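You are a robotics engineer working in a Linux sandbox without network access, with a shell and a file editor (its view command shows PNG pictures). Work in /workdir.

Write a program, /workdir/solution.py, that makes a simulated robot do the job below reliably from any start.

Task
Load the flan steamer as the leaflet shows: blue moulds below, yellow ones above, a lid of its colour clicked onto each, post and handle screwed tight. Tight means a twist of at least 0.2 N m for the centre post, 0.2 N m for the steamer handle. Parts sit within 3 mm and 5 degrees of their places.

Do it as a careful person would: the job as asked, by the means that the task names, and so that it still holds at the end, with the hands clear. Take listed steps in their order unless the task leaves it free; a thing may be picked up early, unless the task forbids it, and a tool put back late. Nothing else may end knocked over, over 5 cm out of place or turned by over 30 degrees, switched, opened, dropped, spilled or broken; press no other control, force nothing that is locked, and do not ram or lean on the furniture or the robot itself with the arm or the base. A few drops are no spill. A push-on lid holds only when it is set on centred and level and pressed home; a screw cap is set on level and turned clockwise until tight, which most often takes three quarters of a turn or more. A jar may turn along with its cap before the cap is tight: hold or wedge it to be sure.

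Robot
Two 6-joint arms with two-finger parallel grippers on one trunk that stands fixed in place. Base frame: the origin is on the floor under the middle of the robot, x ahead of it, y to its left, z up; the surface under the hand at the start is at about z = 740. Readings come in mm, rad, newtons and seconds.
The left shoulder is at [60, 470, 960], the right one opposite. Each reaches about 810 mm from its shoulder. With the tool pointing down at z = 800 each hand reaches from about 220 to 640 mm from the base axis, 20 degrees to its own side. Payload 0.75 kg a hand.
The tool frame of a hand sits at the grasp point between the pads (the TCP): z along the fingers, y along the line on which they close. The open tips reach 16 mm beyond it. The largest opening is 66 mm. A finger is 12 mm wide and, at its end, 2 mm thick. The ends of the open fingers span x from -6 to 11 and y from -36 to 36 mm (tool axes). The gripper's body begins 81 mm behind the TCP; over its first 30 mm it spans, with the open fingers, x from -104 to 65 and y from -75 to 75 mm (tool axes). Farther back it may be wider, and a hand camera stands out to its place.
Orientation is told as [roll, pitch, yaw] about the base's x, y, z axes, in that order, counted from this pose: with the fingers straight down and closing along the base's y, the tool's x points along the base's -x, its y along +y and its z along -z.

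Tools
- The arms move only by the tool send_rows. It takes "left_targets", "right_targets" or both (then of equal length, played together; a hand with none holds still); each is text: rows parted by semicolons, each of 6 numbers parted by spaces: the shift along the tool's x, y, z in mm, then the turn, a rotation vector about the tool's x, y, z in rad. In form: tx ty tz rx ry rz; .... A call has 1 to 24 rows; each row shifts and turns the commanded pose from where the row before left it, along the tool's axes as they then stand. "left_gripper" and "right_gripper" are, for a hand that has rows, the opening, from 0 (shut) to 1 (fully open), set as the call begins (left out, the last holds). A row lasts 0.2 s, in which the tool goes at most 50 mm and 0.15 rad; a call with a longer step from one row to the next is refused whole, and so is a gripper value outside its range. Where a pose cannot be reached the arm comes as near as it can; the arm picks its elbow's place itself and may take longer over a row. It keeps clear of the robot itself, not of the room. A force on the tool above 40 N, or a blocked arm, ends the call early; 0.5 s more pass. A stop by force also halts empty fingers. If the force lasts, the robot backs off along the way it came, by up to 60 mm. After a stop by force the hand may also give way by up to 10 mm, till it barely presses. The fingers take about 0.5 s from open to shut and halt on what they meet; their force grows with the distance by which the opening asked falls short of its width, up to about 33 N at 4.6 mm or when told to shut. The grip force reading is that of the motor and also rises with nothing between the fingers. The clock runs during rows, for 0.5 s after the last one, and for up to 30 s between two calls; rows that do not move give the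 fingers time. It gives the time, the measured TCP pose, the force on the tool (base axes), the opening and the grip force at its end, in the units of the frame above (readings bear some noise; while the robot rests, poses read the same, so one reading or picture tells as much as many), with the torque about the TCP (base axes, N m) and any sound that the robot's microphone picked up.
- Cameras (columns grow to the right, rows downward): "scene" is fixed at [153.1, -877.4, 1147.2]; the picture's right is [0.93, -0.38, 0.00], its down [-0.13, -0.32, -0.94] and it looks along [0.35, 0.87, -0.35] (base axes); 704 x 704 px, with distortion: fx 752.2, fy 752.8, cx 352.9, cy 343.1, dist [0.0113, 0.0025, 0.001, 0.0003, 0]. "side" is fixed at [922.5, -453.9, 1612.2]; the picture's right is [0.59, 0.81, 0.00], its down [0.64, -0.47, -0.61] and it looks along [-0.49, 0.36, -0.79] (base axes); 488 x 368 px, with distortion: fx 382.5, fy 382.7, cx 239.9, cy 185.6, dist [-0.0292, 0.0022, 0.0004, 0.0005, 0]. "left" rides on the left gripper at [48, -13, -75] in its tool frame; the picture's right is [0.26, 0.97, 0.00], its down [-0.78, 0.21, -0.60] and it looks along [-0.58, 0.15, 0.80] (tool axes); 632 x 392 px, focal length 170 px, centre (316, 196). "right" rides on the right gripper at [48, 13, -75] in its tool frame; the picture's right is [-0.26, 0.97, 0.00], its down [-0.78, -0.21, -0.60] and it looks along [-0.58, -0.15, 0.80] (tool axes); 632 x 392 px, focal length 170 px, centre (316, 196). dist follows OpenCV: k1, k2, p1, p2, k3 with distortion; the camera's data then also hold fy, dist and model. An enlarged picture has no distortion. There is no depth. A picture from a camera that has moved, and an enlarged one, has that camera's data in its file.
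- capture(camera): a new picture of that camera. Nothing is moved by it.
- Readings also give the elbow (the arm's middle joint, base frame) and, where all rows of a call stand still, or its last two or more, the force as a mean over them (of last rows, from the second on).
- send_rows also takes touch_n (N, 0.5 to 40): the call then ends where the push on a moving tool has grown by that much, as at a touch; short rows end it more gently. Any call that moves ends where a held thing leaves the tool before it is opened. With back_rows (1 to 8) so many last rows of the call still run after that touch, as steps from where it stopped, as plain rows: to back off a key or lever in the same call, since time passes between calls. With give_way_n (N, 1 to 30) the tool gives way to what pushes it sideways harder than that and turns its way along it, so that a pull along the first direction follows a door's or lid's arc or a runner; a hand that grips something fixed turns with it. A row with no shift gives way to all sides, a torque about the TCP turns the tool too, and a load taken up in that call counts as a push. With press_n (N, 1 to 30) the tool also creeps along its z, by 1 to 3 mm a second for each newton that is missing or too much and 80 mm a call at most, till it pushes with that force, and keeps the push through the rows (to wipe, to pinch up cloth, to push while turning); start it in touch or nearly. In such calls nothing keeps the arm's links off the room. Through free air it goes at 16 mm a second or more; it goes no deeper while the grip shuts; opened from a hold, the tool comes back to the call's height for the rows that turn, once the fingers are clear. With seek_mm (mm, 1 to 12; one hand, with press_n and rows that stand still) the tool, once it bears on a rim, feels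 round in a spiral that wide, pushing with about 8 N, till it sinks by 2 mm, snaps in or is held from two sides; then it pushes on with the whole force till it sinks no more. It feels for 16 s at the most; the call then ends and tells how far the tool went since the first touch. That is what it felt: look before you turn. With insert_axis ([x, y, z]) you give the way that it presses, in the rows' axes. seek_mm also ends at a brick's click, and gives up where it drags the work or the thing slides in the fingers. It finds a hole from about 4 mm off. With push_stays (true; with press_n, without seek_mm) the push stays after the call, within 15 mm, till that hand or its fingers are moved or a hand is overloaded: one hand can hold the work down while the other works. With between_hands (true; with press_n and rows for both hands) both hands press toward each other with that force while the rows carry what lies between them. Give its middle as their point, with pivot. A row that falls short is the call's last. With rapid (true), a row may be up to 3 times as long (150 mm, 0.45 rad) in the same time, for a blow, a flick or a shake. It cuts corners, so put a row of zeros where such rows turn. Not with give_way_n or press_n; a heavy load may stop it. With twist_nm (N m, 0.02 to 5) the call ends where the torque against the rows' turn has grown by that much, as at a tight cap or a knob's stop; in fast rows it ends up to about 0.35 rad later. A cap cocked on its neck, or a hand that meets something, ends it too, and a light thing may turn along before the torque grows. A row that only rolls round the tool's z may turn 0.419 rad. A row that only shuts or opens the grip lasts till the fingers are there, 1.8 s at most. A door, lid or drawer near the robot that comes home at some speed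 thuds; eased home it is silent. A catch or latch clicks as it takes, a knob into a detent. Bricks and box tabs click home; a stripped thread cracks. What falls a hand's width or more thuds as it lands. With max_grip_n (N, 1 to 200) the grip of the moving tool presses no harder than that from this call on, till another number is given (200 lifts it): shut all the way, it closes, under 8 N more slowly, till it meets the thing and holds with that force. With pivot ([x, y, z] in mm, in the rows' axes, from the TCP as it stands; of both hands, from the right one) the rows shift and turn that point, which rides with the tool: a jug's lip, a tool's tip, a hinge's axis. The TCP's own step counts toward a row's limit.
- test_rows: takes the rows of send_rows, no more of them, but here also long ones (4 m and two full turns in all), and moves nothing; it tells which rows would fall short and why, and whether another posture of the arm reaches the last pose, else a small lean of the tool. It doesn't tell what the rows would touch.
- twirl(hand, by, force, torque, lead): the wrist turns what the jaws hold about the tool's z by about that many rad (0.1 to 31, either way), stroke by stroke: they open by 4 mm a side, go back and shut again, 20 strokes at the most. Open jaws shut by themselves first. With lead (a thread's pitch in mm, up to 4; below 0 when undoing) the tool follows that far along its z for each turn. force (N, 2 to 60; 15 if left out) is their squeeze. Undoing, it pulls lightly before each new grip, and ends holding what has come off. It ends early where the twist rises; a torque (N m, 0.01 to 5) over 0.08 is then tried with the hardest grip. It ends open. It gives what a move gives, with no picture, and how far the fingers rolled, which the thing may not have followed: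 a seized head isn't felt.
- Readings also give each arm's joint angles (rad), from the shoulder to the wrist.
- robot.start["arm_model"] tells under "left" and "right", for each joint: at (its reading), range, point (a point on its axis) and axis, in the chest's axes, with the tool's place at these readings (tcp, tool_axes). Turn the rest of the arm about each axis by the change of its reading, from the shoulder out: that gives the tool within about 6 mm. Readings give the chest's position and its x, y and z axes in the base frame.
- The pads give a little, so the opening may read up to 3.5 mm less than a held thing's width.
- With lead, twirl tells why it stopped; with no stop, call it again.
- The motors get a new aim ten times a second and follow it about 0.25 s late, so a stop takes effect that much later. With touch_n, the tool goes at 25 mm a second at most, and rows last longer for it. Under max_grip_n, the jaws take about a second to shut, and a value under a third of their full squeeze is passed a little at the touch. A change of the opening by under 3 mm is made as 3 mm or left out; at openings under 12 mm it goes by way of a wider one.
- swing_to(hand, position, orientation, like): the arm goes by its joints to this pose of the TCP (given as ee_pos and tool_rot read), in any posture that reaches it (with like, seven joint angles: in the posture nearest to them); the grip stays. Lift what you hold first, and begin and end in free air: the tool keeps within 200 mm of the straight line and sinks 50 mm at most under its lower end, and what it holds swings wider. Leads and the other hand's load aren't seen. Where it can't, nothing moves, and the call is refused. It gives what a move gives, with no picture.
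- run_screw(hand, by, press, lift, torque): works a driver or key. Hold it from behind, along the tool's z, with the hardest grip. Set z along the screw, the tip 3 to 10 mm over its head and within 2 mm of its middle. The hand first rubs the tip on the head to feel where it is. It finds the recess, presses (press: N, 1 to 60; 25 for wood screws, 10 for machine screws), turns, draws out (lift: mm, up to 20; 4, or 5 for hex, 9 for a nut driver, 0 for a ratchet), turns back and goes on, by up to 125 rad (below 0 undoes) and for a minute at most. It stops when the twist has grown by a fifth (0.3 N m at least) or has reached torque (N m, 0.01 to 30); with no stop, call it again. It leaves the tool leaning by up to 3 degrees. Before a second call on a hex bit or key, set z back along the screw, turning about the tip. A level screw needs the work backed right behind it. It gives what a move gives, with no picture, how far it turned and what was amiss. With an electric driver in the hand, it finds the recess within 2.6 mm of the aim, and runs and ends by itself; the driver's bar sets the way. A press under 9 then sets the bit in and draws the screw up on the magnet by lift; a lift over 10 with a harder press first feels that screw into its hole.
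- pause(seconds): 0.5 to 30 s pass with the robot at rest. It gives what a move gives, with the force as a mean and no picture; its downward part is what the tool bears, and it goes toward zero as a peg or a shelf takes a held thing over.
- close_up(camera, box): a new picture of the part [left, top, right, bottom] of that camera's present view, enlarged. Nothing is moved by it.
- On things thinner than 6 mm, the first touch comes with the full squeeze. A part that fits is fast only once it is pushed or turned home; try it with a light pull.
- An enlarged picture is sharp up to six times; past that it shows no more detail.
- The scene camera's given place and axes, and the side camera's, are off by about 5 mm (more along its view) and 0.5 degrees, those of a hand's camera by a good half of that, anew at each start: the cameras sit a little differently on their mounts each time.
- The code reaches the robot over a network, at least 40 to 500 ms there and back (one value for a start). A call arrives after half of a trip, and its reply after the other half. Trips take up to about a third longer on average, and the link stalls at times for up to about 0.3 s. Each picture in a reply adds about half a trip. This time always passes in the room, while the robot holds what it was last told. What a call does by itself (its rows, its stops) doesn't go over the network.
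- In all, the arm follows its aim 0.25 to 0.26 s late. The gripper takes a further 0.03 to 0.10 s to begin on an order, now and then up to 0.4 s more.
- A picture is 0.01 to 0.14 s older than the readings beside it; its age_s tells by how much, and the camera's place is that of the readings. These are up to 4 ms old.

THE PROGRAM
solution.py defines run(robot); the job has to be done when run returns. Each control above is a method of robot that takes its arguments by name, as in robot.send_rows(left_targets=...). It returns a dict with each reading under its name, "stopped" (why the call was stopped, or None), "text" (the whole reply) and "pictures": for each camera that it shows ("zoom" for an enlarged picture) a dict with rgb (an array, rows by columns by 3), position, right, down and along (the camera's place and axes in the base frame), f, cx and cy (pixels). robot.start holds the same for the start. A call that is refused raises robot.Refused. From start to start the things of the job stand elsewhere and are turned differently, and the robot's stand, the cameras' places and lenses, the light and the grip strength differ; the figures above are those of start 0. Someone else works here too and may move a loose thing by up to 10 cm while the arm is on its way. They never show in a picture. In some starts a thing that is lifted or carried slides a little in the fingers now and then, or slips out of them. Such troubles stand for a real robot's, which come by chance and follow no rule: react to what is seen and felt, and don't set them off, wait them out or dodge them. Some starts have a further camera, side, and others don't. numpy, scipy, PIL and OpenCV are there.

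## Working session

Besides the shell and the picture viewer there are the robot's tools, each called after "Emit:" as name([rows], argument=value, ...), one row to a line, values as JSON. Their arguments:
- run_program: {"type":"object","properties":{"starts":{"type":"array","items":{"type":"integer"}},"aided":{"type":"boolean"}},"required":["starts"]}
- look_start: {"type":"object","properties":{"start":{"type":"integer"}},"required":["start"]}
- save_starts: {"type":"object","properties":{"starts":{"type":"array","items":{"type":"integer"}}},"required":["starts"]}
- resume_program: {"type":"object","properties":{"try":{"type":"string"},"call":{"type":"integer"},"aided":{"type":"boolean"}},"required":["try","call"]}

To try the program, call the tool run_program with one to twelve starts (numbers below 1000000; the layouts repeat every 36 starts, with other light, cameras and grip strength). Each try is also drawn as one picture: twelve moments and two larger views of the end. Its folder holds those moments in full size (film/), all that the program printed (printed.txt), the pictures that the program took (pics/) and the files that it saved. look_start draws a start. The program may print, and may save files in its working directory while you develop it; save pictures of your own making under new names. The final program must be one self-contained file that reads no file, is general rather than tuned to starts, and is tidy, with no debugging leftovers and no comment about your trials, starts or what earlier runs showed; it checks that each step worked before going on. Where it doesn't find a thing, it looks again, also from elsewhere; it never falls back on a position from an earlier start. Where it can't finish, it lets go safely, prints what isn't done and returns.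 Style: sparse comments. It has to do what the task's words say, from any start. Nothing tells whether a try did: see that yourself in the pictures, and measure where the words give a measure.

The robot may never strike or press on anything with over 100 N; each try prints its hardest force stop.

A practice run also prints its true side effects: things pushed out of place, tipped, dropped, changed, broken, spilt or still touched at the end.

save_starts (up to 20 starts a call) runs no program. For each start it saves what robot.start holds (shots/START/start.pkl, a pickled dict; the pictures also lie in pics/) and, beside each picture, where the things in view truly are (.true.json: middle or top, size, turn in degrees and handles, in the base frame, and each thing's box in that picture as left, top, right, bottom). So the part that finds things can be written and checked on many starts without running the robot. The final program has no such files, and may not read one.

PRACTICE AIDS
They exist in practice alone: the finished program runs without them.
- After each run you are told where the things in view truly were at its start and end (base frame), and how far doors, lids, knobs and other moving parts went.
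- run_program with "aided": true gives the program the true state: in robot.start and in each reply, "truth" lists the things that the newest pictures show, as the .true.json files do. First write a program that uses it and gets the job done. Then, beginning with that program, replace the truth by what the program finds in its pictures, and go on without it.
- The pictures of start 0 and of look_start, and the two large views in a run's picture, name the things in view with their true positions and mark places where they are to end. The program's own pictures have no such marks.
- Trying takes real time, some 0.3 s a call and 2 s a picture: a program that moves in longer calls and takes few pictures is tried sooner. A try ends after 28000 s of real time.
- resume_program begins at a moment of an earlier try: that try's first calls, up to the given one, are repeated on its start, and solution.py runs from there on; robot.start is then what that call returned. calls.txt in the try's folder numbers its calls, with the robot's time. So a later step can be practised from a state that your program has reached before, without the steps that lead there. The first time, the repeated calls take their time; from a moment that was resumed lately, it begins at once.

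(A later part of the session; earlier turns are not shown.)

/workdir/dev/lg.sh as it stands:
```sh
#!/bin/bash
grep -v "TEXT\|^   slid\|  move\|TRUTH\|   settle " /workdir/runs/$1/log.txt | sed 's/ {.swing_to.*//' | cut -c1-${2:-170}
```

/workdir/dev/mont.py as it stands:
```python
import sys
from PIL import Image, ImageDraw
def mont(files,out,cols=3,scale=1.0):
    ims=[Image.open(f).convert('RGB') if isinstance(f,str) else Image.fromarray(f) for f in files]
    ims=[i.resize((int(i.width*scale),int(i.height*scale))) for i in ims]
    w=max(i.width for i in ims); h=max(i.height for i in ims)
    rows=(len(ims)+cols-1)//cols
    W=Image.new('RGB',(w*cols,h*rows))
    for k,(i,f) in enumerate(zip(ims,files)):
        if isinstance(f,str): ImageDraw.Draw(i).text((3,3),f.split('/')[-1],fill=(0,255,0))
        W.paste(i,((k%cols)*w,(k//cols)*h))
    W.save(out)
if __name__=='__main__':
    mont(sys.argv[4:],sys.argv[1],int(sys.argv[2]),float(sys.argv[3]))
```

Emit:
run_program(starts=[82,85,78,73,74,76,87,88], aided=true)

```text
start 82: the program ran to its end; ended at 615 s after 436 calls; force stops 0; side effects: none; picture: runs/027_start82/film.png
truly, at the start (base frame, mm): steamer pan middle [440.0, 180.0, 764.0], turned -90.0 degrees; flan rack middle [483.0, 426.0, 750.0], turned -96.0 degrees; flan mould middle [297.0, 309.0, 762.0], turned -71.0 degrees; flan mould middle [309.0, -57.0, 762.0], turned -93.0 degrees; flan mould middle [505.0, 618.0, 762.0], turned 120.0 degrees; flan rack middle [531.0, -68.0, 750.0], turned -9.0 degrees; flan mould middle [301.0, 63.0, 762.0], turned -179.0 degrees; flan mould middle [302.0, 400.0, 762.0], turned -13.0 degrees; flan mould middle [347.0, -198.0, 762.0], turned 98.0 degrees; flan lid middle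 [412.0, -299.0, 752.0], turned 74.0 degrees; flan lid middle [323.0, 534.0, 752.0], turned 57.0 degrees; flan lid middle [529.0, -304.0, 752.0], turned -32.0 degrees; centre post middle [600.0, 219.0, 803.0], turned -76.0 degrees; flan lid middle [311.0, 653.0, 752.0], turned 83.0 degrees; flan lid middle [700.0, -207.0, 752.0], turned -45.0 degrees; flan lid middle [707.0, 575.0, 752.0], turned 82.0 degrees
truly, at the end (base frame, mm): steamer pan middle [440.0, 180.0, 764.0], turned -90.0 degrees; flan rack middle [483.0, 426.0, 750.0], turned -96.0 degrees; flan mould middle [412.0, 224.0, 783.0], turned -64.0 degrees; flan mould middle [415.0, 136.0, 783.0], turned -77.0 degrees; flan mould middle [491.0, 180.0, 783.0], turned 74.0 degrees; flan rack middle [441.0, 181.0, 768.0], turned 31.0 degrees; flan mould middle [301.0, 63.0, 762.0], turned -179.0 degrees; flan mould middle [302.0, 400.0, 762.0], turned -13.0 degrees; flan mould middle [347.0, -198.0, 762.0], turned 98.0 degrees; flan lid middle [412.0, 224.0, 813.0], turned 130.0 degrees; flan lid middle [415.0, 136.0, 813.0], turned 6.0 degrees; flan lid middle [491.0, 180.0, 813.0], turned 25.0 degrees; centre post middle [523.0, 230.0, 774.0], turned 3.0 degrees; flan lid middle [311.0, 653.0, 752.0], turned 83.0 degrees; flan lid middle [700.0, -207.0, 752.0], turned -45.0 degrees; flan lid middle [707.0, 575.0, 752.0], turned 82.0 degrees
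While setting a rack in its place: the left hand can't reach [433. -97. 761.].
While setting a blue mould in its place: the blue mould slipped out of the fingers.
While setting a blue lid in its place: the blue lid slipped out of the fingers.
While setting a post in its place: the post slipped out of the fingers.
While setting a post in its place: the post can't be taken where it lies.
While setting a post in its place: the post can't be taken where it lies.
While setting a post in its place: the post can't be taken where it lies.
While setting a post in its place: the post can't be taken where it lies.
stopped

start 85: the program ran to its end; ended at 1015 s after 746 calls; force stops 0; side effects: none; picture: runs/027_start85/film.png
truly, at the start (base frame, mm): steamer pan middle [440.0, 80.0, 764.0], turned -90.0 degrees; flan rack middle [495.0, 319.0, 750.0], turned -65.0 degrees; flan mould middle [311.0, 236.0, 762.0], turned -97.0 degrees; flan mould middle [447.0, -380.0, 762.0], turned 76.0 degrees; flan mould middle [501.0, 596.0, 762.0], turned 159.0 degrees; flan rack middle [588.0, -193.0, 750.0], turned -89.0 degrees; flan mould middle [348.0, -162.0, 762.0], turned 15.0 degrees; flan mould middle [406.0, 585.0, 762.0], turned 177.0 degrees; flan mould middle [306.0, -262.0, 762.0], turned -82.0 degrees; flan lid middle [349.0, -347.0, 752.0], turned -171.0 degrees; flan lid middle [503.0, 487.0, 752.0], turned -75.0 degrees; flan lid middle [675.0, -391.0, 752.0], turned 115.0 degrees; centre post middle [642.0, 140.0, 803.0], turned -98.0 degrees; flan lid middle [748.0, 470.0, 752.0], turned 172.0 degrees; flan lid middle [442.0, -169.0, 752.0], turned -110.0 degrees; flan lid middle [740.0, 321.0, 752.0], turned -149.0 degrees
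truly, at the end (base frame, mm): steamer pan middle [439.0, 82.0, 764.0], turned -90.0 degrees; flan rack middle [439.0, 81.0, 856.0], turned -92.0 degrees; flan mould middle [413.0, 127.0, 783.0], turned -111.0 degrees; flan mould middle [413.0, 38.0, 783.0], turned 36.0 degrees; flan mould middle [490.0, 84.0, 783.0], turned 103.0 degrees; flan rack middle [438.0, 81.0, 768.0], turned -89.0 degrees; flan mould middle [489.0, 79.0, 871.0], turned 47.0 degrees; flan mould middle [415.0, 126.0, 871.0], turned 111.0 degrees; flan mould middle [410.0, 37.0, 871.0], turned -94.0 degrees; flan lid middle [490.0, 84.0, 813.0], turned -111.0 degrees; flan lid middle [413.0, 127.0, 813.0], turned -132.0 degrees; flan lid middle [413.0, 38.0, 813.0], turned 161.0 degrees; centre post middle [439.0, 82.0, 827.0], turned -134.0 degrees; flan lid middle [489.0, 79.0, 901.0], turned 131.0 degrees; flan lid middle [410.0, 37.0, 900.0], turned -91.0 degrees; flan lid middle [415.0, 126.0, 901.0], turned 172.0 degrees
While setting a blue mould in its place: the blue mould slipped out of the fingers.
While setting a post in its place: the post slipped out of the fingers.
While setting a rack in its place: the rack slipped out of the fingers.
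The steamer is loaded. t 1014.2 calls 746

start 78: the program ran to its end; ended at 184 s after 149 calls; force stops 0; side effects: flan rack1 is still touched; picture: runs/027_start78/film.png
truly, at the start (base frame, mm): steamer pan middle [440.0, 80.0, 764.0], turned -90.0 degrees; flan rack middle [495.0, 319.0, 750.0], turned -65.0 degrees; flan mould middle [297.0, 142.0, 762.0], turned -99.0 degrees; flan mould middle [423.0, -96.0, 762.0], turned 3.0 degrees; flan mould middle [572.0, 497.0, 762.0], turned 72.0 degrees; flan rack middle [578.0, -163.0, 750.0], turned 165.0 degrees; flan mould middle [328.0, -125.0, 762.0], turned -87.0 degrees; flan mould middle [321.0, 353.0, 762.0], turned -66.0 degrees; flan mould middle [405.0, -277.0, 762.0], turned -169.0 degrees; flan lid middle [304.0, -333.0, 752.0], turned 25.0 degrees; flan lid middle [445.0, 548.0, 752.0], turned 109.0 degrees; flan lid middle [688.0, -328.0, 752.0], turned 159.0 degrees; centre post middle [583.0, 97.0, 803.0], turned -92.0 degrees; flan lid middle [348.0, 541.0, 752.0], turned -177.0 degrees; flan lid middle [507.0, -388.0, 752.0], turned -133.0 degrees; flan lid middle [667.0, 473.0, 752.0], turned -111.0 degrees
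truly, at the end (base frame, mm): steamer pan middle [440.0, 79.0, 764.0], turned -90.0 degrees; flan rack middle [495.0, 319.0, 750.0], turned -65.0 degrees; flan mould middle [297.0, 142.0, 762.0], turned -99.0 degrees; flan mould middle [423.0, -96.0, 762.0], turned 3.0 degrees; flan mould middle [572.0, 497.0, 762.0], turned 72.0 degrees; flan rack middle [365.0, 167.0, 1104.0], turned 168.0 degrees; flan mould middle [328.0, -125.0, 762.0], turned -87.0 degrees; flan mould middle [321.0, 353.0, 762.0], turned -66.0 degrees; flan mould middle [405.0, -277.0, 762.0], turned -169.0 degrees; flan lid middle [304.0, -333.0, 752.0], turned 25.0 degrees; flan lid middle [445.0, 548.0, 752.0], turned 109.0 degrees; flan lid middle [688.0, -328.0, 752.0], turned 159.0 degrees; centre post middle [583.0, 97.0, 803.0], turned -92.0 degrees; flan lid middle [348.0, 541.0, 752.0], turned -177.0 degrees; flan lid middle [507.0, -388.0, 752.0], turned -133.0 degrees; flan lid middle [667.0, 473.0, 752.0], turned -111.0 degrees
While turning the rack: the steamer is not where it was.
While turning the rack: the pan can't be found.
While turning the rack: the pan can't be found.
While turning the rack: the pan can't be found.
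While turning the rack: the pan can't be found.
stopped

start 73: the program crashed; ended at 839 s after 621 calls; force stops 0; side effects: none; picture: runs/027_start73/film.png
truly, at the start (base frame, mm): steamer pan middle [440.0, 180.0, 764.0], turned -90.0 degrees; flan rack middle [522.0, 440.0, 750.0], turned -97.0 degrees; flan mould middle [296.0, 280.0, 762.0], turned -69.0 degrees; flan mould middle [356.0, -102.0, 762.0], turned -91.0 degrees; flan mould middle [320.0, 514.0, 762.0], turned -166.0 degrees; flan rack middle [503.0, -54.0, 750.0], turned -1.0 degrees; flan mould middle [328.0, -7.0, 762.0], turned 21.0 degrees; flan mould middle [345.0, 390.0, 762.0], turned -114.0 degrees; flan mould middle [706.0, -203.0, 762.0], turned -104.0 degrees; flan lid middle [330.0, -225.0, 752.0], turned -30.0 degrees; flan lid middle [329.0, 611.0, 752.0], turned 173.0 degrees; flan lid middle [592.0, -264.0, 752.0], turned 166.0 degrees; centre post middle [606.0, 244.0, 803.0], turned -60.0 degrees; flan lid middle [535.0, 689.0, 752.0], turned -164.0 degrees; flan lid middle [438.0, -209.0, 752.0], turned -23.0 degrees; flan lid middle [711.0, 480.0, 752.0], turned 67.0 degrees
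truly, at the end (base frame, mm): steamer pan middle [440.0, 180.0, 764.0], turned -90.0 degrees; flan rack middle [440.0, 180.0, 856.0], turned -90.0 degrees; flan mould middle [490.0, 182.0, 783.0], turned -69.0 degrees; flan mould middle [414.0, 225.0, 783.0], turned -74.0 degrees; flan mould middle [415.0, 135.0, 783.0], turned 139.0 degrees; flan rack middle [441.0, 181.0, 768.0], turned 32.0 degrees; flan mould middle [414.0, 137.0, 871.0], turned 45.0 degrees; flan mould middle [491.0, 181.0, 871.0], turned -134.0 degrees; flan mould middle [413.0, 225.0, 871.0], turned -74.0 degrees; flan lid middle [490.0, 182.0, 813.0], turned 7.0 degrees; flan lid middle [414.0, 225.0, 813.0], turned 99.0 degrees; flan lid middle [415.0, 135.0, 813.0], turned -137.0 degrees; centre post middle [440.0, 180.0, 827.0], turned -102.0 degrees; flan lid middle [522.0, 531.0, 752.0], turned 177.0 degrees; flan lid middle [413.0, 225.0, 901.0], turned 1.0 degrees; flan lid middle [414.0, 137.0, 901.0], turned 29.0 degrees
While setting a blue lid in its place: the blue lid slipped out of the fingers.
While setting a yellow mould in its place: the yellow mould slipped out of the fingers.
While setting a yellow lid in its place: the yellow lid slipped out of the fingers.
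Traceback (most recent call last):
  File "solution.py", line 1919, in run
    undone = job.work()
  File "solution.py", line 1718, in work
    self.search(kind)
    ~~~~~~~~~~~^^^^^^
  File "solution.py", line 1040, in search
    self.sweep(spots, [kind, HANDLE_KIND] if kind is POST_KIND else [kind], True)
    ~~~~~~~~~~^^^^^^^^^^^^^^^^^^^^^^^^^^^^^^^^^^^^^^^^^^^^^^^^^^^^^^^^^^^^^^^^^^^
  File "solution.py", line 1035, in sweep
    self.scan(arm, kinds, tipped, thorough=tipped or k >= len(spots))
    ~~~~~~~~~^^^^^^^^^^^^^^^^^^^^^^^^^^^^^^^^^^^^^^^^^^^^^^^^^^^^^^^^
  File "solution.py", line 1061, in scan
    misses += not self.examine(arm, seeds[0], kinds, tipped)
                  ~~~~~~~~~~~~^^^^^^^^^^^^^^^^^^^^^^^^^^^^^^
  File "solution.py", line 1126, in examine
    found = [self.recognise(view, Thing(kind, np.eye(4)), seed, tipped) for kind in kinds]
             ~~~~~~~~~~~~~~^^^^^^^^^^^^^^^^^^^^^^^^^^^^^^^^^^^^^^^^^^^^
  File "solution.py", line 1165, in recognise
    propped = headroom(cloud, columns[1:], 10) < 15
              ~~~~~~~~^^^^^^^^^^^^^^^^^^^^^^^^
  File "solution.py", line 809, in headroom
    return np.where(aside < margin, points[:, 2:] - columns[:, 3], np.inf).min()
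           ~~~~~~~~~~~~~~~~~~~~~~~~~~~~~~~~~~~~~~~~~~~~~~~~~~~~~~~~~~~~~~~~~~~^^
ValueError: zero-size array to reduction operation minimum which has no identity

start 74: the program ran to its end; ended at 1303 s after 776 calls; force stops 0; side effects: none; picture: runs/027_start74/film.png
truly, at the start (base frame, mm): steamer pan middle [440.0, 80.0, 764.0], turned -90.0 degrees; flan rack middle [533.0, 325.0, 750.0], turned -74.0 degrees; flan mould middle [312.0, 240.0, 762.0], turned -87.0 degrees; flan mould middle [347.0, -200.0, 762.0], turned -56.0 degrees; flan mould middle [332.0, 604.0, 762.0], turned 165.0 degrees; flan rack middle [540.0, -144.0, 750.0], turned -5.0 degrees; flan mould middle [324.0, -104.0, 762.0], turned -117.0 degrees; flan mould middle [362.0, 359.0, 762.0], turned -67.0 degrees; flan mould middle [399.0, -289.0, 762.0], turned 97.0 degrees; flan lid middle [302.0, -398.0, 752.0], turned 108.0 degrees; flan lid middle [448.0, 557.0, 752.0], turned 78.0 degrees; flan lid middle [747.0, -294.0, 752.0], turned -40.0 degrees; centre post middle [594.0, 104.0, 803.0], turned -81.0 degrees; flan lid middle [302.0, 482.0, 752.0], turned -95.0 degrees; flan lid middle [500.0, -344.0, 752.0], turned -121.0 degrees; flan lid middle [572.0, 547.0, 752.0], turned -150.0 degrees
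truly, at the end (base frame, mm): steamer pan middle [438.0, 81.0, 764.0], turned -90.0 degrees; flan rack middle [438.0, 81.0, 856.0], turned -89.0 degrees; flan mould middle [412.0, 124.0, 783.0], turned -94.0 degrees; flan mould middle [414.0, 34.0, 783.0], turned -45.0 degrees; flan mould middle [490.0, 83.0, 783.0], turned 95.0 degrees; flan rack middle [439.0, 81.0, 768.0], turned 32.0 degrees; flan mould middle [413.0, 35.0, 871.0], turned -117.0 degrees; flan mould middle [488.0, 82.0, 871.0], turned -88.0 degrees; flan mould middle [412.0, 127.0, 871.0], turned -111.0 degrees; flan lid middle [490.0, 83.0, 813.0], turned -167.0 degrees; flan lid middle [412.0, 124.0, 813.0], turned 13.0 degrees; flan lid middle [414.0, 34.0, 813.0], turned 1.0 degrees; centre post middle [438.0, 81.0, 827.0], turned -108.0 degrees; flan lid middle [488.0, 82.0, 901.0], turned -101.0 degrees; flan lid middle [413.0, 35.0, 900.0], turned -85.0 degrees; flan lid middle [412.0, 127.0, 901.0], turned 160.0 degrees
While setting a blue mould in its place: a yellow mould has been moved.
While setting a blue mould in its place: the blue mould slipped out of the fingers.
While setting a blue mould in its place: the blue mould slipped out of the fingers.
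While setting a blue lid in its place: the blue lid can't be taken where it lies.
While setting a post in its place: the post slipped out of the fingers.
While setting a yellow mould in its place: the yellow mould is not where it was.
While setting a yellow mould in its place: the yellow mould slipped out of the fingers.
The steamer is loaded. t 1302.4 calls 776

start 76: the program ran to its end; ended at 310 s after 211 calls; force stops 0; side effects: none; picture: runs/027_start76/film.png
truly, at the start (base frame, mm): steamer pan middle [440.0, 180.0, 764.0], turned -90.0 degrees; flan rack middle [489.0, 399.0, 750.0], turned -89.0 degrees; flan mould middle [300.0, 264.0, 762.0], turned -105.0 degrees; flan mould middle [321.0, -48.0, 762.0], turned -91.0 degrees; flan mould middle [326.0, 495.0, 762.0], turned -95.0 degrees; flan rack middle [478.0, -68.0, 750.0], turned 90.0 degrees; flan mould middle [299.0, 120.0, 762.0], turned -73.0 degrees; flan mould middle [296.0, 392.0, 762.0], turned -99.0 degrees; flan mould middle [344.0, -156.0, 762.0], turned -13.0 degrees; flan lid middle [351.0, -256.0, 752.0], turned -66.0 degrees; flan lid middle [593.0, 605.0, 752.0], turned 94.0 degrees; flan lid middle [686.0, -187.0, 752.0], turned 86.0 degrees; centre post middle [605.0, 208.0, 803.0], turned -96.0 degrees; flan lid middle [399.0, 660.0, 752.0], turned 148.0 degrees; flan lid middle [499.0, -237.0, 752.0], turned 16.0 degrees; flan lid middle [770.0, 425.0, 752.0], turned 87.0 degrees
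truly, at the end (base frame, mm): steamer pan middle [440.0, 180.0, 764.0], turned -90.0 degrees; flan rack middle [489.0, 399.0, 750.0], turned -89.0 degrees; flan mould middle [300.0, 264.0, 762.0], turned -105.0 degrees; flan mould middle [416.0, 133.0, 783.0], turned -71.0 degrees; flan mould middle [377.0, 349.0, 762.0], turned -122.0 degrees; flan rack middle [441.0, 180.0, 768.0], turned 31.0 degrees; flan mould middle [299.0, 120.0, 762.0], turned -73.0 degrees; flan mould middle [296.0, 392.0, 762.0], turned -99.0 degrees; flan mould middle [344.0, -156.0, 762.0], turned -13.0 degrees; flan lid middle [351.0, -256.0, 752.0], turned -66.0 degrees; flan lid middle [593.0, 605.0, 752.0], turned 94.0 degrees; flan lid middle [686.0, -187.0, 752.0], turned 86.0 degrees; centre post middle [605.0, 208.0, 803.0], turned -96.0 degrees; flan lid middle [399.0, 660.0, 752.0], turned 148.0 degrees; flan lid middle [499.0, -237.0, 752.0], turned 16.0 degrees; flan lid middle [770.0, 425.0, 752.0], turned 87.0 degrees
While setting a blue mould in its place: the blue mould slipped out of the fingers.
Not done: setting a blue mould in its place (none was found) t 309.4 calls 211

start 87: the program ran to its end; ended at 879 s after 664 calls; force stops 0; side effects: none; picture: runs/027_start87/film.png
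truly, at the start (base frame, mm): steamer pan middle [440.0, 80.0, 764.0], turned -90.0 degrees; flan rack middle [489.0, 362.0, 750.0], turned -79.0 degrees; flan mould middle [295.0, 218.0, 762.0], turned -92.0 degrees; flan mould middle [317.0, -203.0, 762.0], turned 60.0 degrees; flan mould middle [324.0, 406.0, 762.0], turned -23.0 degrees; flan rack middle [501.0, -157.0, 750.0], turned -3.0 degrees; flan mould middle [296.0, -45.0, 762.0], turned -82.0 degrees; flan mould middle [321.0, 300.0, 762.0], turned -3.0 degrees; flan mould middle [308.0, -304.0, 762.0], turned 4.0 degrees; flan lid middle [671.0, -232.0, 752.0], turned -161.0 degrees; flan lid middle [698.0, 360.0, 752.0], turned 174.0 degrees; flan lid middle [646.0, -334.0, 752.0], turned 119.0 degrees; centre post middle [607.0, 91.0, 803.0], turned -103.0 degrees; flan lid middle [409.0, 530.0, 752.0], turned 32.0 degrees; flan lid middle [487.0, -400.0, 752.0], turned 100.0 degrees; flan lid middle [665.0, 526.0, 752.0], turned -89.0 degrees
truly, at the end (base frame, mm): steamer pan middle [438.0, 81.0, 764.0], turned -90.0 degrees; flan rack middle [438.0, 80.0, 856.0], turned -91.0 degrees; flan mould middle [413.0, 125.0, 783.0], turned -92.0 degrees; flan mould middle [414.0, 34.0, 783.0], turned 75.0 degrees; flan mould middle [490.0, 81.0, 783.0], turned -47.0 degrees; flan rack middle [439.0, 81.0, 768.0], turned 31.0 degrees; flan mould middle [413.0, 124.0, 871.0], turned -67.0 degrees; flan mould middle [489.0, 79.0, 871.0], turned -12.0 degrees; flan mould middle [410.0, 36.0, 871.0], turned 8.0 degrees; flan lid middle [413.0, 125.0, 813.0], turned -131.0 degrees; flan lid middle [490.0, 81.0, 813.0], turned 135.0 degrees; flan lid middle [414.0, 34.0, 813.0], turned 165.0 degrees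; centre post middle [438.0, 81.0, 827.0], turned -134.0 degrees; flan lid middle [489.0, 79.0, 901.0], turned -14.0 degrees; flan lid middle [410.0, 36.0, 901.0], turned 127.0 degrees; flan lid middle [413.0, 124.0, 901.0], turned -144.0 degrees
While setting a blue lid in its place: the blue lid slipped out of the fingers.
While bringing the handle within reach: the handle slipped out of the fingers.
While setting a yellow mould in its place: the yellow mould slipped out of the fingers.
While setting a handle in its place: the handle can't be taken where it lies.
While setting a handle in its place: the handle can't be taken where it lies.
While setting a handle in its place: the handle can't be taken where it lies.
While setting a handle in its place: the handle can't be taken where it lies.
stopped

start 88: the program ran to its end; ended at 712 s after 488 calls; force stops 0; side effects: none; picture: runs/027_start88/film.png
truly, at the start (base frame, mm): steamer pan middle [440.0, 80.0, 764.0], turned -90.0 degrees; flan rack middle [518.0, 318.0, 750.0], turned -3.0 degrees; flan mould middle [376.0, 246.0, 762.0], turned -96.0 degrees; flan mould middle [360.0, -172.0, 762.0], turned 36.0 degrees; flan mould middle [354.0, 408.0, 762.0], turned -66.0 degrees; flan rack middle [580.0, -135.0, 750.0], turned 92.0 degrees; flan mould middle [357.0, -82.0, 762.0], turned -104.0 degrees; flan mould middle [297.0, 278.0, 762.0], turned -81.0 degrees; flan mould middle [388.0, -290.0, 762.0], turned 137.0 degrees; flan lid middle [350.0, -385.0, 752.0], turned 84.0 degrees; flan lid middle [472.0, 508.0, 752.0], turned 115.0 degrees; flan lid middle [556.0, -298.0, 752.0], turned 80.0 degrees; centre post middle [595.0, 98.0, 803.0], turned -76.0 degrees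; flan lid middle [364.0, 566.0, 752.0], turned 137.0 degrees; flan lid middle [478.0, -398.0, 752.0], turned 25.0 degrees; flan lid middle [603.0, 468.0, 752.0], turned -169.0 degrees
truly, at the end (base frame, mm): steamer pan middle [440.0, 80.0, 764.0], turned -90.0 degrees; flan rack middle [518.0, 318.0, 750.0], turned -3.0 degrees; flan mould middle [414.0, 123.0, 783.0], turned -127.0 degrees; flan mould middle [416.0, 34.0, 783.0], turned 42.0 degrees; flan mould middle [491.0, 82.0, 783.0], turned -97.0 degrees; flan rack middle [440.0, 80.0, 768.0], turned 152.0 degrees; flan mould middle [352.0, -70.0, 762.0], turned -98.0 degrees; flan mould middle [297.0, 278.0, 762.0], turned -81.0 degrees; flan mould middle [388.0, -290.0, 762.0], turned 137.0 degrees; flan lid middle [416.0, 34.0, 813.0], turned 86.0 degrees; flan lid middle [414.0, 123.0, 813.0], turned 45.0 degrees; flan lid middle [491.0, 82.0, 813.0], turned 138.0 degrees; centre post middle [507.0, 140.0, 774.0], turned -9.0 degrees; flan lid middle [364.0, 566.0, 752.0], turned 137.0 degrees; flan lid middle [478.0, -398.0, 752.0], turned 25.0 degrees; flan lid middle [603.0, 468.0, 752.0], turned -169.0 degrees
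While setting a blue mould in its place: the blue mould slipped out of the fingers.
While setting a blue lid in its place: the blue lid is not where it was.
While setting a blue lid in its place: a blue lid has been moved.
While setting a blue lid in its place: the blue lid can't be taken where it lies.
While setting a post in its place: the post slipped out of the fingers.
While setting a post in its place: the post can't be taken where it lies.
While setting a post in its place: the post can't be taken where it lies.
While setting a post in its place: the post can't be taken where it lies.
While setting a post in its place: the post can't be taken where it lies.
stopped
```

```bash
cd /workdir/dev; grep -v "TRUTH\|   settle" ../runs/027_start78/log.txt | sed 's/ {.swing_to.*//' | cut -c1-220 | sed -n '/MOUNT rack/,$p' | head -150
```

```text
MOUNT rack [ 577.8 -159.3  741.2] right tilt 25.0 [ 0.  0. 18.]
  move r 15 [ 0.8 -2.1 -0.7] dq [ -5.   2.  -3.   7.   8. -10.] by [ 734.  757. -835.  -12. -152.   36.] F [-8.0, -11.6, 0.5]
  v032 family pan | [433.7  94.6 739.9] lean 0.3 yaw 3.9 sh 0.91 n 302
  move r 2 [-0.9 -0.6 -2.1] dq [-0.  3. -1.  3.  4. -5.] by [  32.   34.   66.  -19. -107.   42.] F [0.2, 1.1, 2.1]
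  v033 family pan | [433.4  94.3 739.5] lean 0.2 yaw 4.3 sh 0.93 n 269
PLAN [np.str_('handle'), np.str_('blue lid'), np.str_('post')]
  move r 10 [ 2.  -3.1  0.7] dq [-6. -1. -1. -0.  1. -7.] by [-446. -296.  603.  -18. -312.   36.] F [0.8, 0.7, 2.1]
  v034 sight rack | [ 574.6 -146.6  740.7] lean 0.1 yaw 15.2 sh 0.92 n 204
  move r 2 [-0.9  0.9  1.2] dq [ 3. -2. -0. -4.  5.  8.] by [ 23.  65. -16.  17. -50. -27.] F [-6.9, -5.6, 1.5]
  v035 sight rack | [ 574.9 -147.3  740.5] lean 0.2 yaw 15.1 sh 0.80 n 196
  move r 2 [-0.3  1.5  1.4] dq [ 1. -2. -1.  5.  1. -9.] by [ -3.  45.  -1.   0. -45.   0.] F [-6.8, -3.3, 3.2]
gripped rack 21.0 30.1
  move r 2 [-2.2 -2.9 -4.8] dq [  0.   5.   3. -10.   7.   8.] by [  0. -48.   1.   0.  47.   0.] F [7.3, 4.9, -4.3]
  v036 held rack | [ 572.3 -148.8  761.5] lean 0.7 yaw 14.7 sh 0.86 n 137
   slid [-0.7 -0.1 -0.5 -0.6 -1.   0.5] w 21.0
  move r 10 [-4.6  0.2 -4.1] dq [  6. -12.  38.   1. -24.  -2.] by [ 432.  242. -642.   -8.  401.   -4.] F [-8.8, -12.7, -1.7]
  v037 held rack | [428.7  94.4 802.6] lean 0.1 yaw 39.9 sh 0.83 n 144
   slid [ 0.1  0.1 -0.1 -0.   0.1 -0. ] w 21.0
  v038 family pan | [433.3  94.2 740. ] lean 0.0 yaw 4.5 sh 0.00 n 0
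   off [-4.7  0.2 44.9 -0.1  0.1]
  move r 1 [-0.2 -0.3 -3.4] dq [ 0.  6. -2.  0. -1. -2.] by [ -6.  27. -19.   0. -10.   0.] F [-6.0, -7.9, 0.9]
  v039 held rack | [433.2  93.9 789.3] lean 0.2 yaw 39.7 sh 0.85 n 142
   slid [ 0. -0. -0. -0. -0.  0.] w 21.0
   off [-0.2 -0.3 31.7 -0.1  0.1]
  move r 2 [-0.9 -0.2 -2.5] dq [-1.  1.  6.  7. -5. -4.] by [  0.  10.  10.   0. -23.   0.] F [0.4, 0.7, 1.2]
   down 0 [-0.9 -0.2 20.5] [0.4, 0.7, 1.2]
  move r 3 [ 0.2 -0.4  3.9] dq [ -1. -13.  15.   4.  -5.   2.] by [  1.  37.   2. -10. -42.   0.] F [-6.4, -11.8, 7.3]
  v040 held rack | [433.5  94.  759.6] lean 0.7 yaw 39.8 sh 0.85 n 144
   slid [-0.1  0.1 -0.  -0.5 -0.2  0.3] w 21.0
   off [ 0.1 -0.2  1.9  0.7  0. ]
  move r 4 [0.9 1.3 3.5] dq [ 2. -0. -9. -6.  4.  4.] by [  0. -64. -29.   0.  92.   0.] F [6.0, 7.7, -2.4]
  v041 check rack | [433.2  94.  757.6] lean 0.3 yaw 39.6 sh 0.88 n 224
   placed [-0.2 -0.2 -0.  -0.1  0.3 -0.2]
MARK setting a rack in its place call 74 t 69.4
  move r 20 [-1.   0.5 -0.1] dq [  1. -10.   9.   0.  -7.   3.] by [-1286. -1392.  1443.    27.   382.   -26.] F [0.4, 0.4, -3.0]
  move l 9 [-0.7  0.   1.7] dq [ 2.  0. -7. -1. 10.  6.] by [1035.  534. -614.    5. -123.  -56.] F [-4.5, 5.1, -1.6]
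  v042 family rack | [447.2  84.  759.7] lean 0.9 yaw 42.5 sh 0.94 n 268
ALIGN -39.1 0
  move l 7 [ 0.3 -1.3  1.6] dq [ 0. -0. -5.  4.  2. -8.] by [  28.  644. -442.   -6.    3.  371.] F [1.0, -0.8, 1.8]
  v043 family rack | [447.   80.4 758.2] lean 0.9 yaw 42.4 sh 0.99 n 203
  move l 2 [ 0.5  0.9 -0.2] dq [-2. -2.  5.  1. -4. -2.] by [  7.  39.  35. -10. -85.  16.] F [1.6, 0.2, 3.0]
  v044 family rack | [447.1  79.1 757.5] lean 0.7 yaw 42.5 sh 0.99 n 260
  move l 2 [ 1.4  0.6 10.6] dq [ -1. -19.  -0.  -3.  14.   2.] by [  3.  47. -12.   0. -28.   0.] F [-9.6, 10.6, 14.1]
gripped rack 20.6 30.1
  move l 6 [-3.4  0.1 -0.3] dq [ 6. -1.  5. -3.  5.  4.] by [   1.    3.   -8.   12.    0. -685.] F [-13.6, 13.9, 10.8]
  v045 family rack | [444.4  78.3 758. ] lean 0.4 yaw 7.0 sh 0.75 n 283
   left to turn -3.6
  move l 1 [-0.5  0.3 -0.5] dq [  0.   7. -12.   2.  14.   7.] by [  0.   0.   0.   0.   0. -63.] F [-13.1, 13.2, 9.7]
  v046 family rack | [443.9  78.6 757.4] lean 0.1 yaw 3.8 sh 0.83 n 286
   left to turn -0.44
  move l 4 [ 0.4 -0.4 -3.6] dq [ 0. 11. -8.  0.  2.  0.] by [  0. -65. -36.   0. 100.   0.] F [0.7, 0.1, -3.6]
MARK turning the rack call 89 t 96.2
  move l 7 [-0.4 -1.  -0.5] dq [  3.  -4.   9.  -1. -13.  -7.] by [ -34. -604.  401.    8.    2.  363.] F [5.0, -5.8, 1.4]
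  v047 family rack | [448.2  82.5 760.5] lean 1.2 yaw 7.1 sh 0.90 n 250
ALIGN -3.85 1
  move l 7 [ 0.2 -2.  -1.2] dq [  2.   8. -12.   0.   4.   6.] by [  19.  594. -384.    0.    8.   77.] F [1.6, -1.6, 2.3]
  v048 family rack | [445.7  79.1 757.9] lean 0.8 yaw 7.0 sh 0.91 n 202
  move l 2 [ 0.7 -0.6 -0.5] dq [-0.  5. -8. -0.  4.  0.] by [ 10.  25.  53. -13. -91.   0.] F [1.0, -1.1, 1.5]
  v049 family rack | [447.   78.4 758.1] lean 0.9 yaw 7.1 sh 0.94 n 252
  move l 2 [-0.3 -0.  17.1] dq [  0. -30.  -2.   0.  30.  -1.] by [  0.  37.   4.   0. -40.   0.] F [-6.9, 8.3, 24.1]
gripped rack 21.1 29.9
  move l 1 [ 0.4 -0.6 -1.9] dq [  0.   2.   3.   2. -10.   7.] by [  0.   0.   0.   0.   0. -68.] F [-6.2, 7.8, 15.8]
  v050 family rack | [446.4  77.4 757.5] lean 0.6 yaw 6.2 sh 0.84 n 230
   left to turn -3.01
  move l 1 [-0.7 -1.1  0. ] dq [ 2.  1. -2.  2.  0.  2.] by [  0.   0.   0.   0.   0. -53.] F [-3.5, 3.7, 13.5]
  v051 family rack | [445.5  76.4 758.1] lean 0.6 yaw 6.1 sh 0.83 n 245
   left to turn -2.87
  move l 1 [ 0.5 -0.1 -1.1] dq [ 0.  2.  0.  0. -4. -3.] by [  0.   0.   0.   0.   0. -51.] F [-4.5, 3.4, 11.5]
  v052 family rack | [445.6  77.2 758.1] lean 0.6 yaw 8.1 sh 0.80 n 260
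   left to turn -4.85
  move l 1 [-0.5 -1.2 -0.8] dq [ 1.  2. -1.  3. -3. -1.] by [  1.   0.   0.   0.   0. -86.] F [-2.5, 3.0, 11.5]
  v053 family rack | [444.6  76.8 757.3] lean 0.6 yaw 7.9 sh 0.81 n 279
   left to turn -4.74
  move l 4 [-0.7  1.8 -5.3] dq [-2.  5.  8.  2. -6.  0.] by [  0. -65. -35.   0. 100.   0.] F [0.1, -0.5, -4.7]
MARK turning the rack call 107 t 118.7
  move l 7 [ 1.  -1.4 -1.9] dq [ 1.  9. -8. -1.  2. -3.] by [ -34. -584.  361.   17.   35.  181.] F [4.6, -5.2, -0.8]
  v054 family rack | [462.6  78.  757.2] lean 5.0 yaw 6.3 sh 0.09 n 234
TROUBLE the steamer is not where it was
MARK turning the rack call 111 t 129.4
  move l 1 [ 0.1  0.8 -2.7] dq [-2.  3.  4.  2. -2.  0.] by [ 2. -6.  2.  0.  0.  0.] F [6.2, -6.2, -0.6]
  move l 4 [ 0.4  1.9 -5.1] dq [-3.  5.  8.  0. -4.  2.] by [ 118.   77.  -22. -126.  -21.  645.] F [-4.1, 7.2, -3.2]
  move l 9 [ 0.9  1.1 -1.9] dq [ 1.  7. -6. -8.  8.  1.] by [ -270.   -49.  -277.   252.   328. -1287.] F [-6.6, 4.6, -5.3]
  move l 4 [-1.   0.5  1. ] dq [ 1. -5.  3. -0. -1.  2.] by [ 151. -163.   90. -117.   18.  638.] F [-0.6, 0.7, -5.2]
TROUBLE the pan can't be found
MARK turning the rack call 121 t 144.2
  move l 4 [ 0.9 -2.1 -3.8] dq [  1.   7.   2.   2. -11.   0.] by [   3.  129.  196.    0. -314.    0.] F [0.4, -0.4, 1.2]
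  move l 4 [-0.9  1.3 -2.2] dq [-1.  0.  6.  2. -0. -8.] by [ 116.   70.  -16. -129.  -17.  644.] F [-5.0, 5.7, -3.6]
  move l 9 [-0.   1.1 -0.7] dq [ -2.  -7.  13.   1. -10.  -1.] by [ -272.   -44.  -275.   250.   324. -1277.] F [-6.4, 3.4, -5.8]
  move l 4 [0.3 0.8 0.3] dq [ 1. -3.  3. -5. -3.  2.] by [ 154. -149.   71. -126.   36.  640.] F [0.8, -1.1, -4.3]
TROUBLE the pan can't be found
MARK turning the rack call 131 t 159.6
  move l 4 [-0.2  1.1 -2.3] dq [  1.  -4.  13.  -5. -11.  -2.] by [   1.  128.  202.    0. -321.    0.] F [1.2, -0.4, 1.6]
  move l 4 [-1.3 -1.4 -0.4] dq [ 4.  0.  1.  0. -2.  2.] by [ 118.   81.  -27. -126.  -17.  644.] F [-3.6, 5.0, -2.9]
  move l 9 [ 0.1 -0.7  0.4] dq [ 1.  3. -6.  1.  4.  6.] by [ -277.   -44.  -270.   252.   326. -1287.] F [-7.5, 5.1, -5.7]
  move l 4 [ 0.5 -0.9  2.5] dq [ -1.   6. -17.   4.  10.  -1.] by [ 151. -159.   90. -126.   22.  633.] F [0.1, 0.1, -4.2]
TROUBLE the pan can't be found
MARK turning the rack call 141 t 175.1
  move l 4 [-1.1  3.2 -3.1] dq [-3. -5. 16. -1. -5.  0.] by [   5.  119.  219.    0. -335.    0.] F [1.5, -0.9, 1.7]
  move l 4 [-0.5 -0.6 -0.7] dq [ 1.  3. -3.  2.  3. -0.] by [ 120.   82.  -30. -126.  -23.  640.] F [-4.8, 6.6, -3.0]
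  move l 9 [ 0.   0.6 -0.6] dq [ 1.  0.  1. -4.  1. -1.] by [ -274.   -47.  -266.   250.   321. -1285.] F [-6.3, 4.7, -6.0]
  move l 4 [-1.5  0.   1. ] dq [ 3. -5.  3. -1. -1.  4.] by [ 151. -156.   83. -121.   25.  640.] F [0.7, 0.5, -5.0]
TROUBLE the pan can't be found
```

View /workdir/runs/027_start78/film.png

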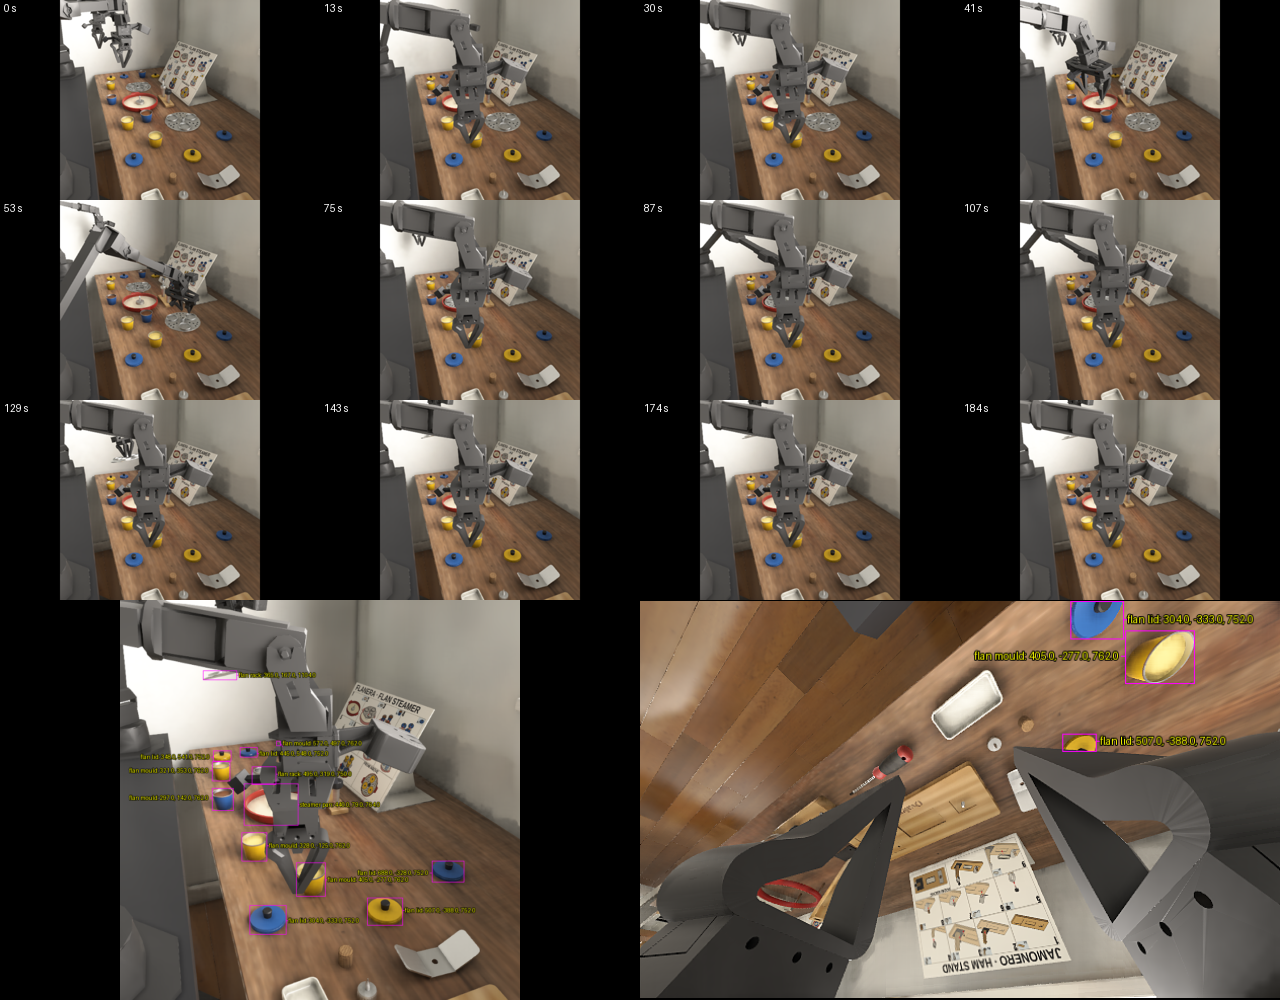

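```bash
cd /workdir/runs/027_start78; python ../../dev/mont.py /workdir/dev/m.png 2 1.0 v043.jpg v044.jpg v045.jpg v049.jpg v050.jpg v054.jpg; grep -n "TRUTH" log.txt | head -8 | cut -c1-250; sed -n 84,112p calls.txt | cut -c1-260
```

```text
64:TRUTH pan(440.0 80.0 740.0 y-90.0 t0.0)
99:TRUTH pan(440.0 80.0 740.0 y-90.0 t0.0) rack(439.0 79.0 758.0 y-171.0 t0.0)
118:TRUTH pan(440.0 80.0 740.0 y-90.0 t0.0) rack(440.0 80.0 757.0 y151.0 t0.0)
142:TRUTH pan(440.0 79.0 740.0 y-90.0 t0.0) rack(439.0 79.0 758.0 y155.0 t0.0)
147:TRUTH pan(440.0 79.0 740.0 y-90.0 t0.0) rack(395.0 138.0 962.0 y167.0 t11.0)
154:TRUTH pan(440.0 79.0 740.0 y-90.0 t0.0)
161:TRUTH pan(440.0 79.0 740.0 y-90.0 t0.0)
168:TRUTH pan(440.0 79.0 740.0 y-90.0 t0.0)
84 86.7 s send_rows
85 86.9 s close_up
86 88.4 s send_rows
87 88.5 s close_up
88 94.5 s send_rows
89 96.2 s send_rows
90 98.5 s send_rows
91 98.6 s close_up
92 101.2 s send_rows
93 101.4 s close_up
94 103.0 s send_rows
95 103.1 s close_up
96 104.5 s send_rows
97 105.8 s send_rows
98 106.8 s send_rows
99 107.0 s close_up
100 108.2 s send_rows
101 108.3 s close_up
102 109.6 s send_rows
103 109.7 s close_up
104 110.9 s send_rows
105 111.1 s close_up
106 117.1 s send_rows
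107 118.7 s send_rows
108 121.0 s send_rows
109 121.2 s close_up
110 128.6 s send_rows
111 129.4 s swing_to
112 130.5 s send_rows
```

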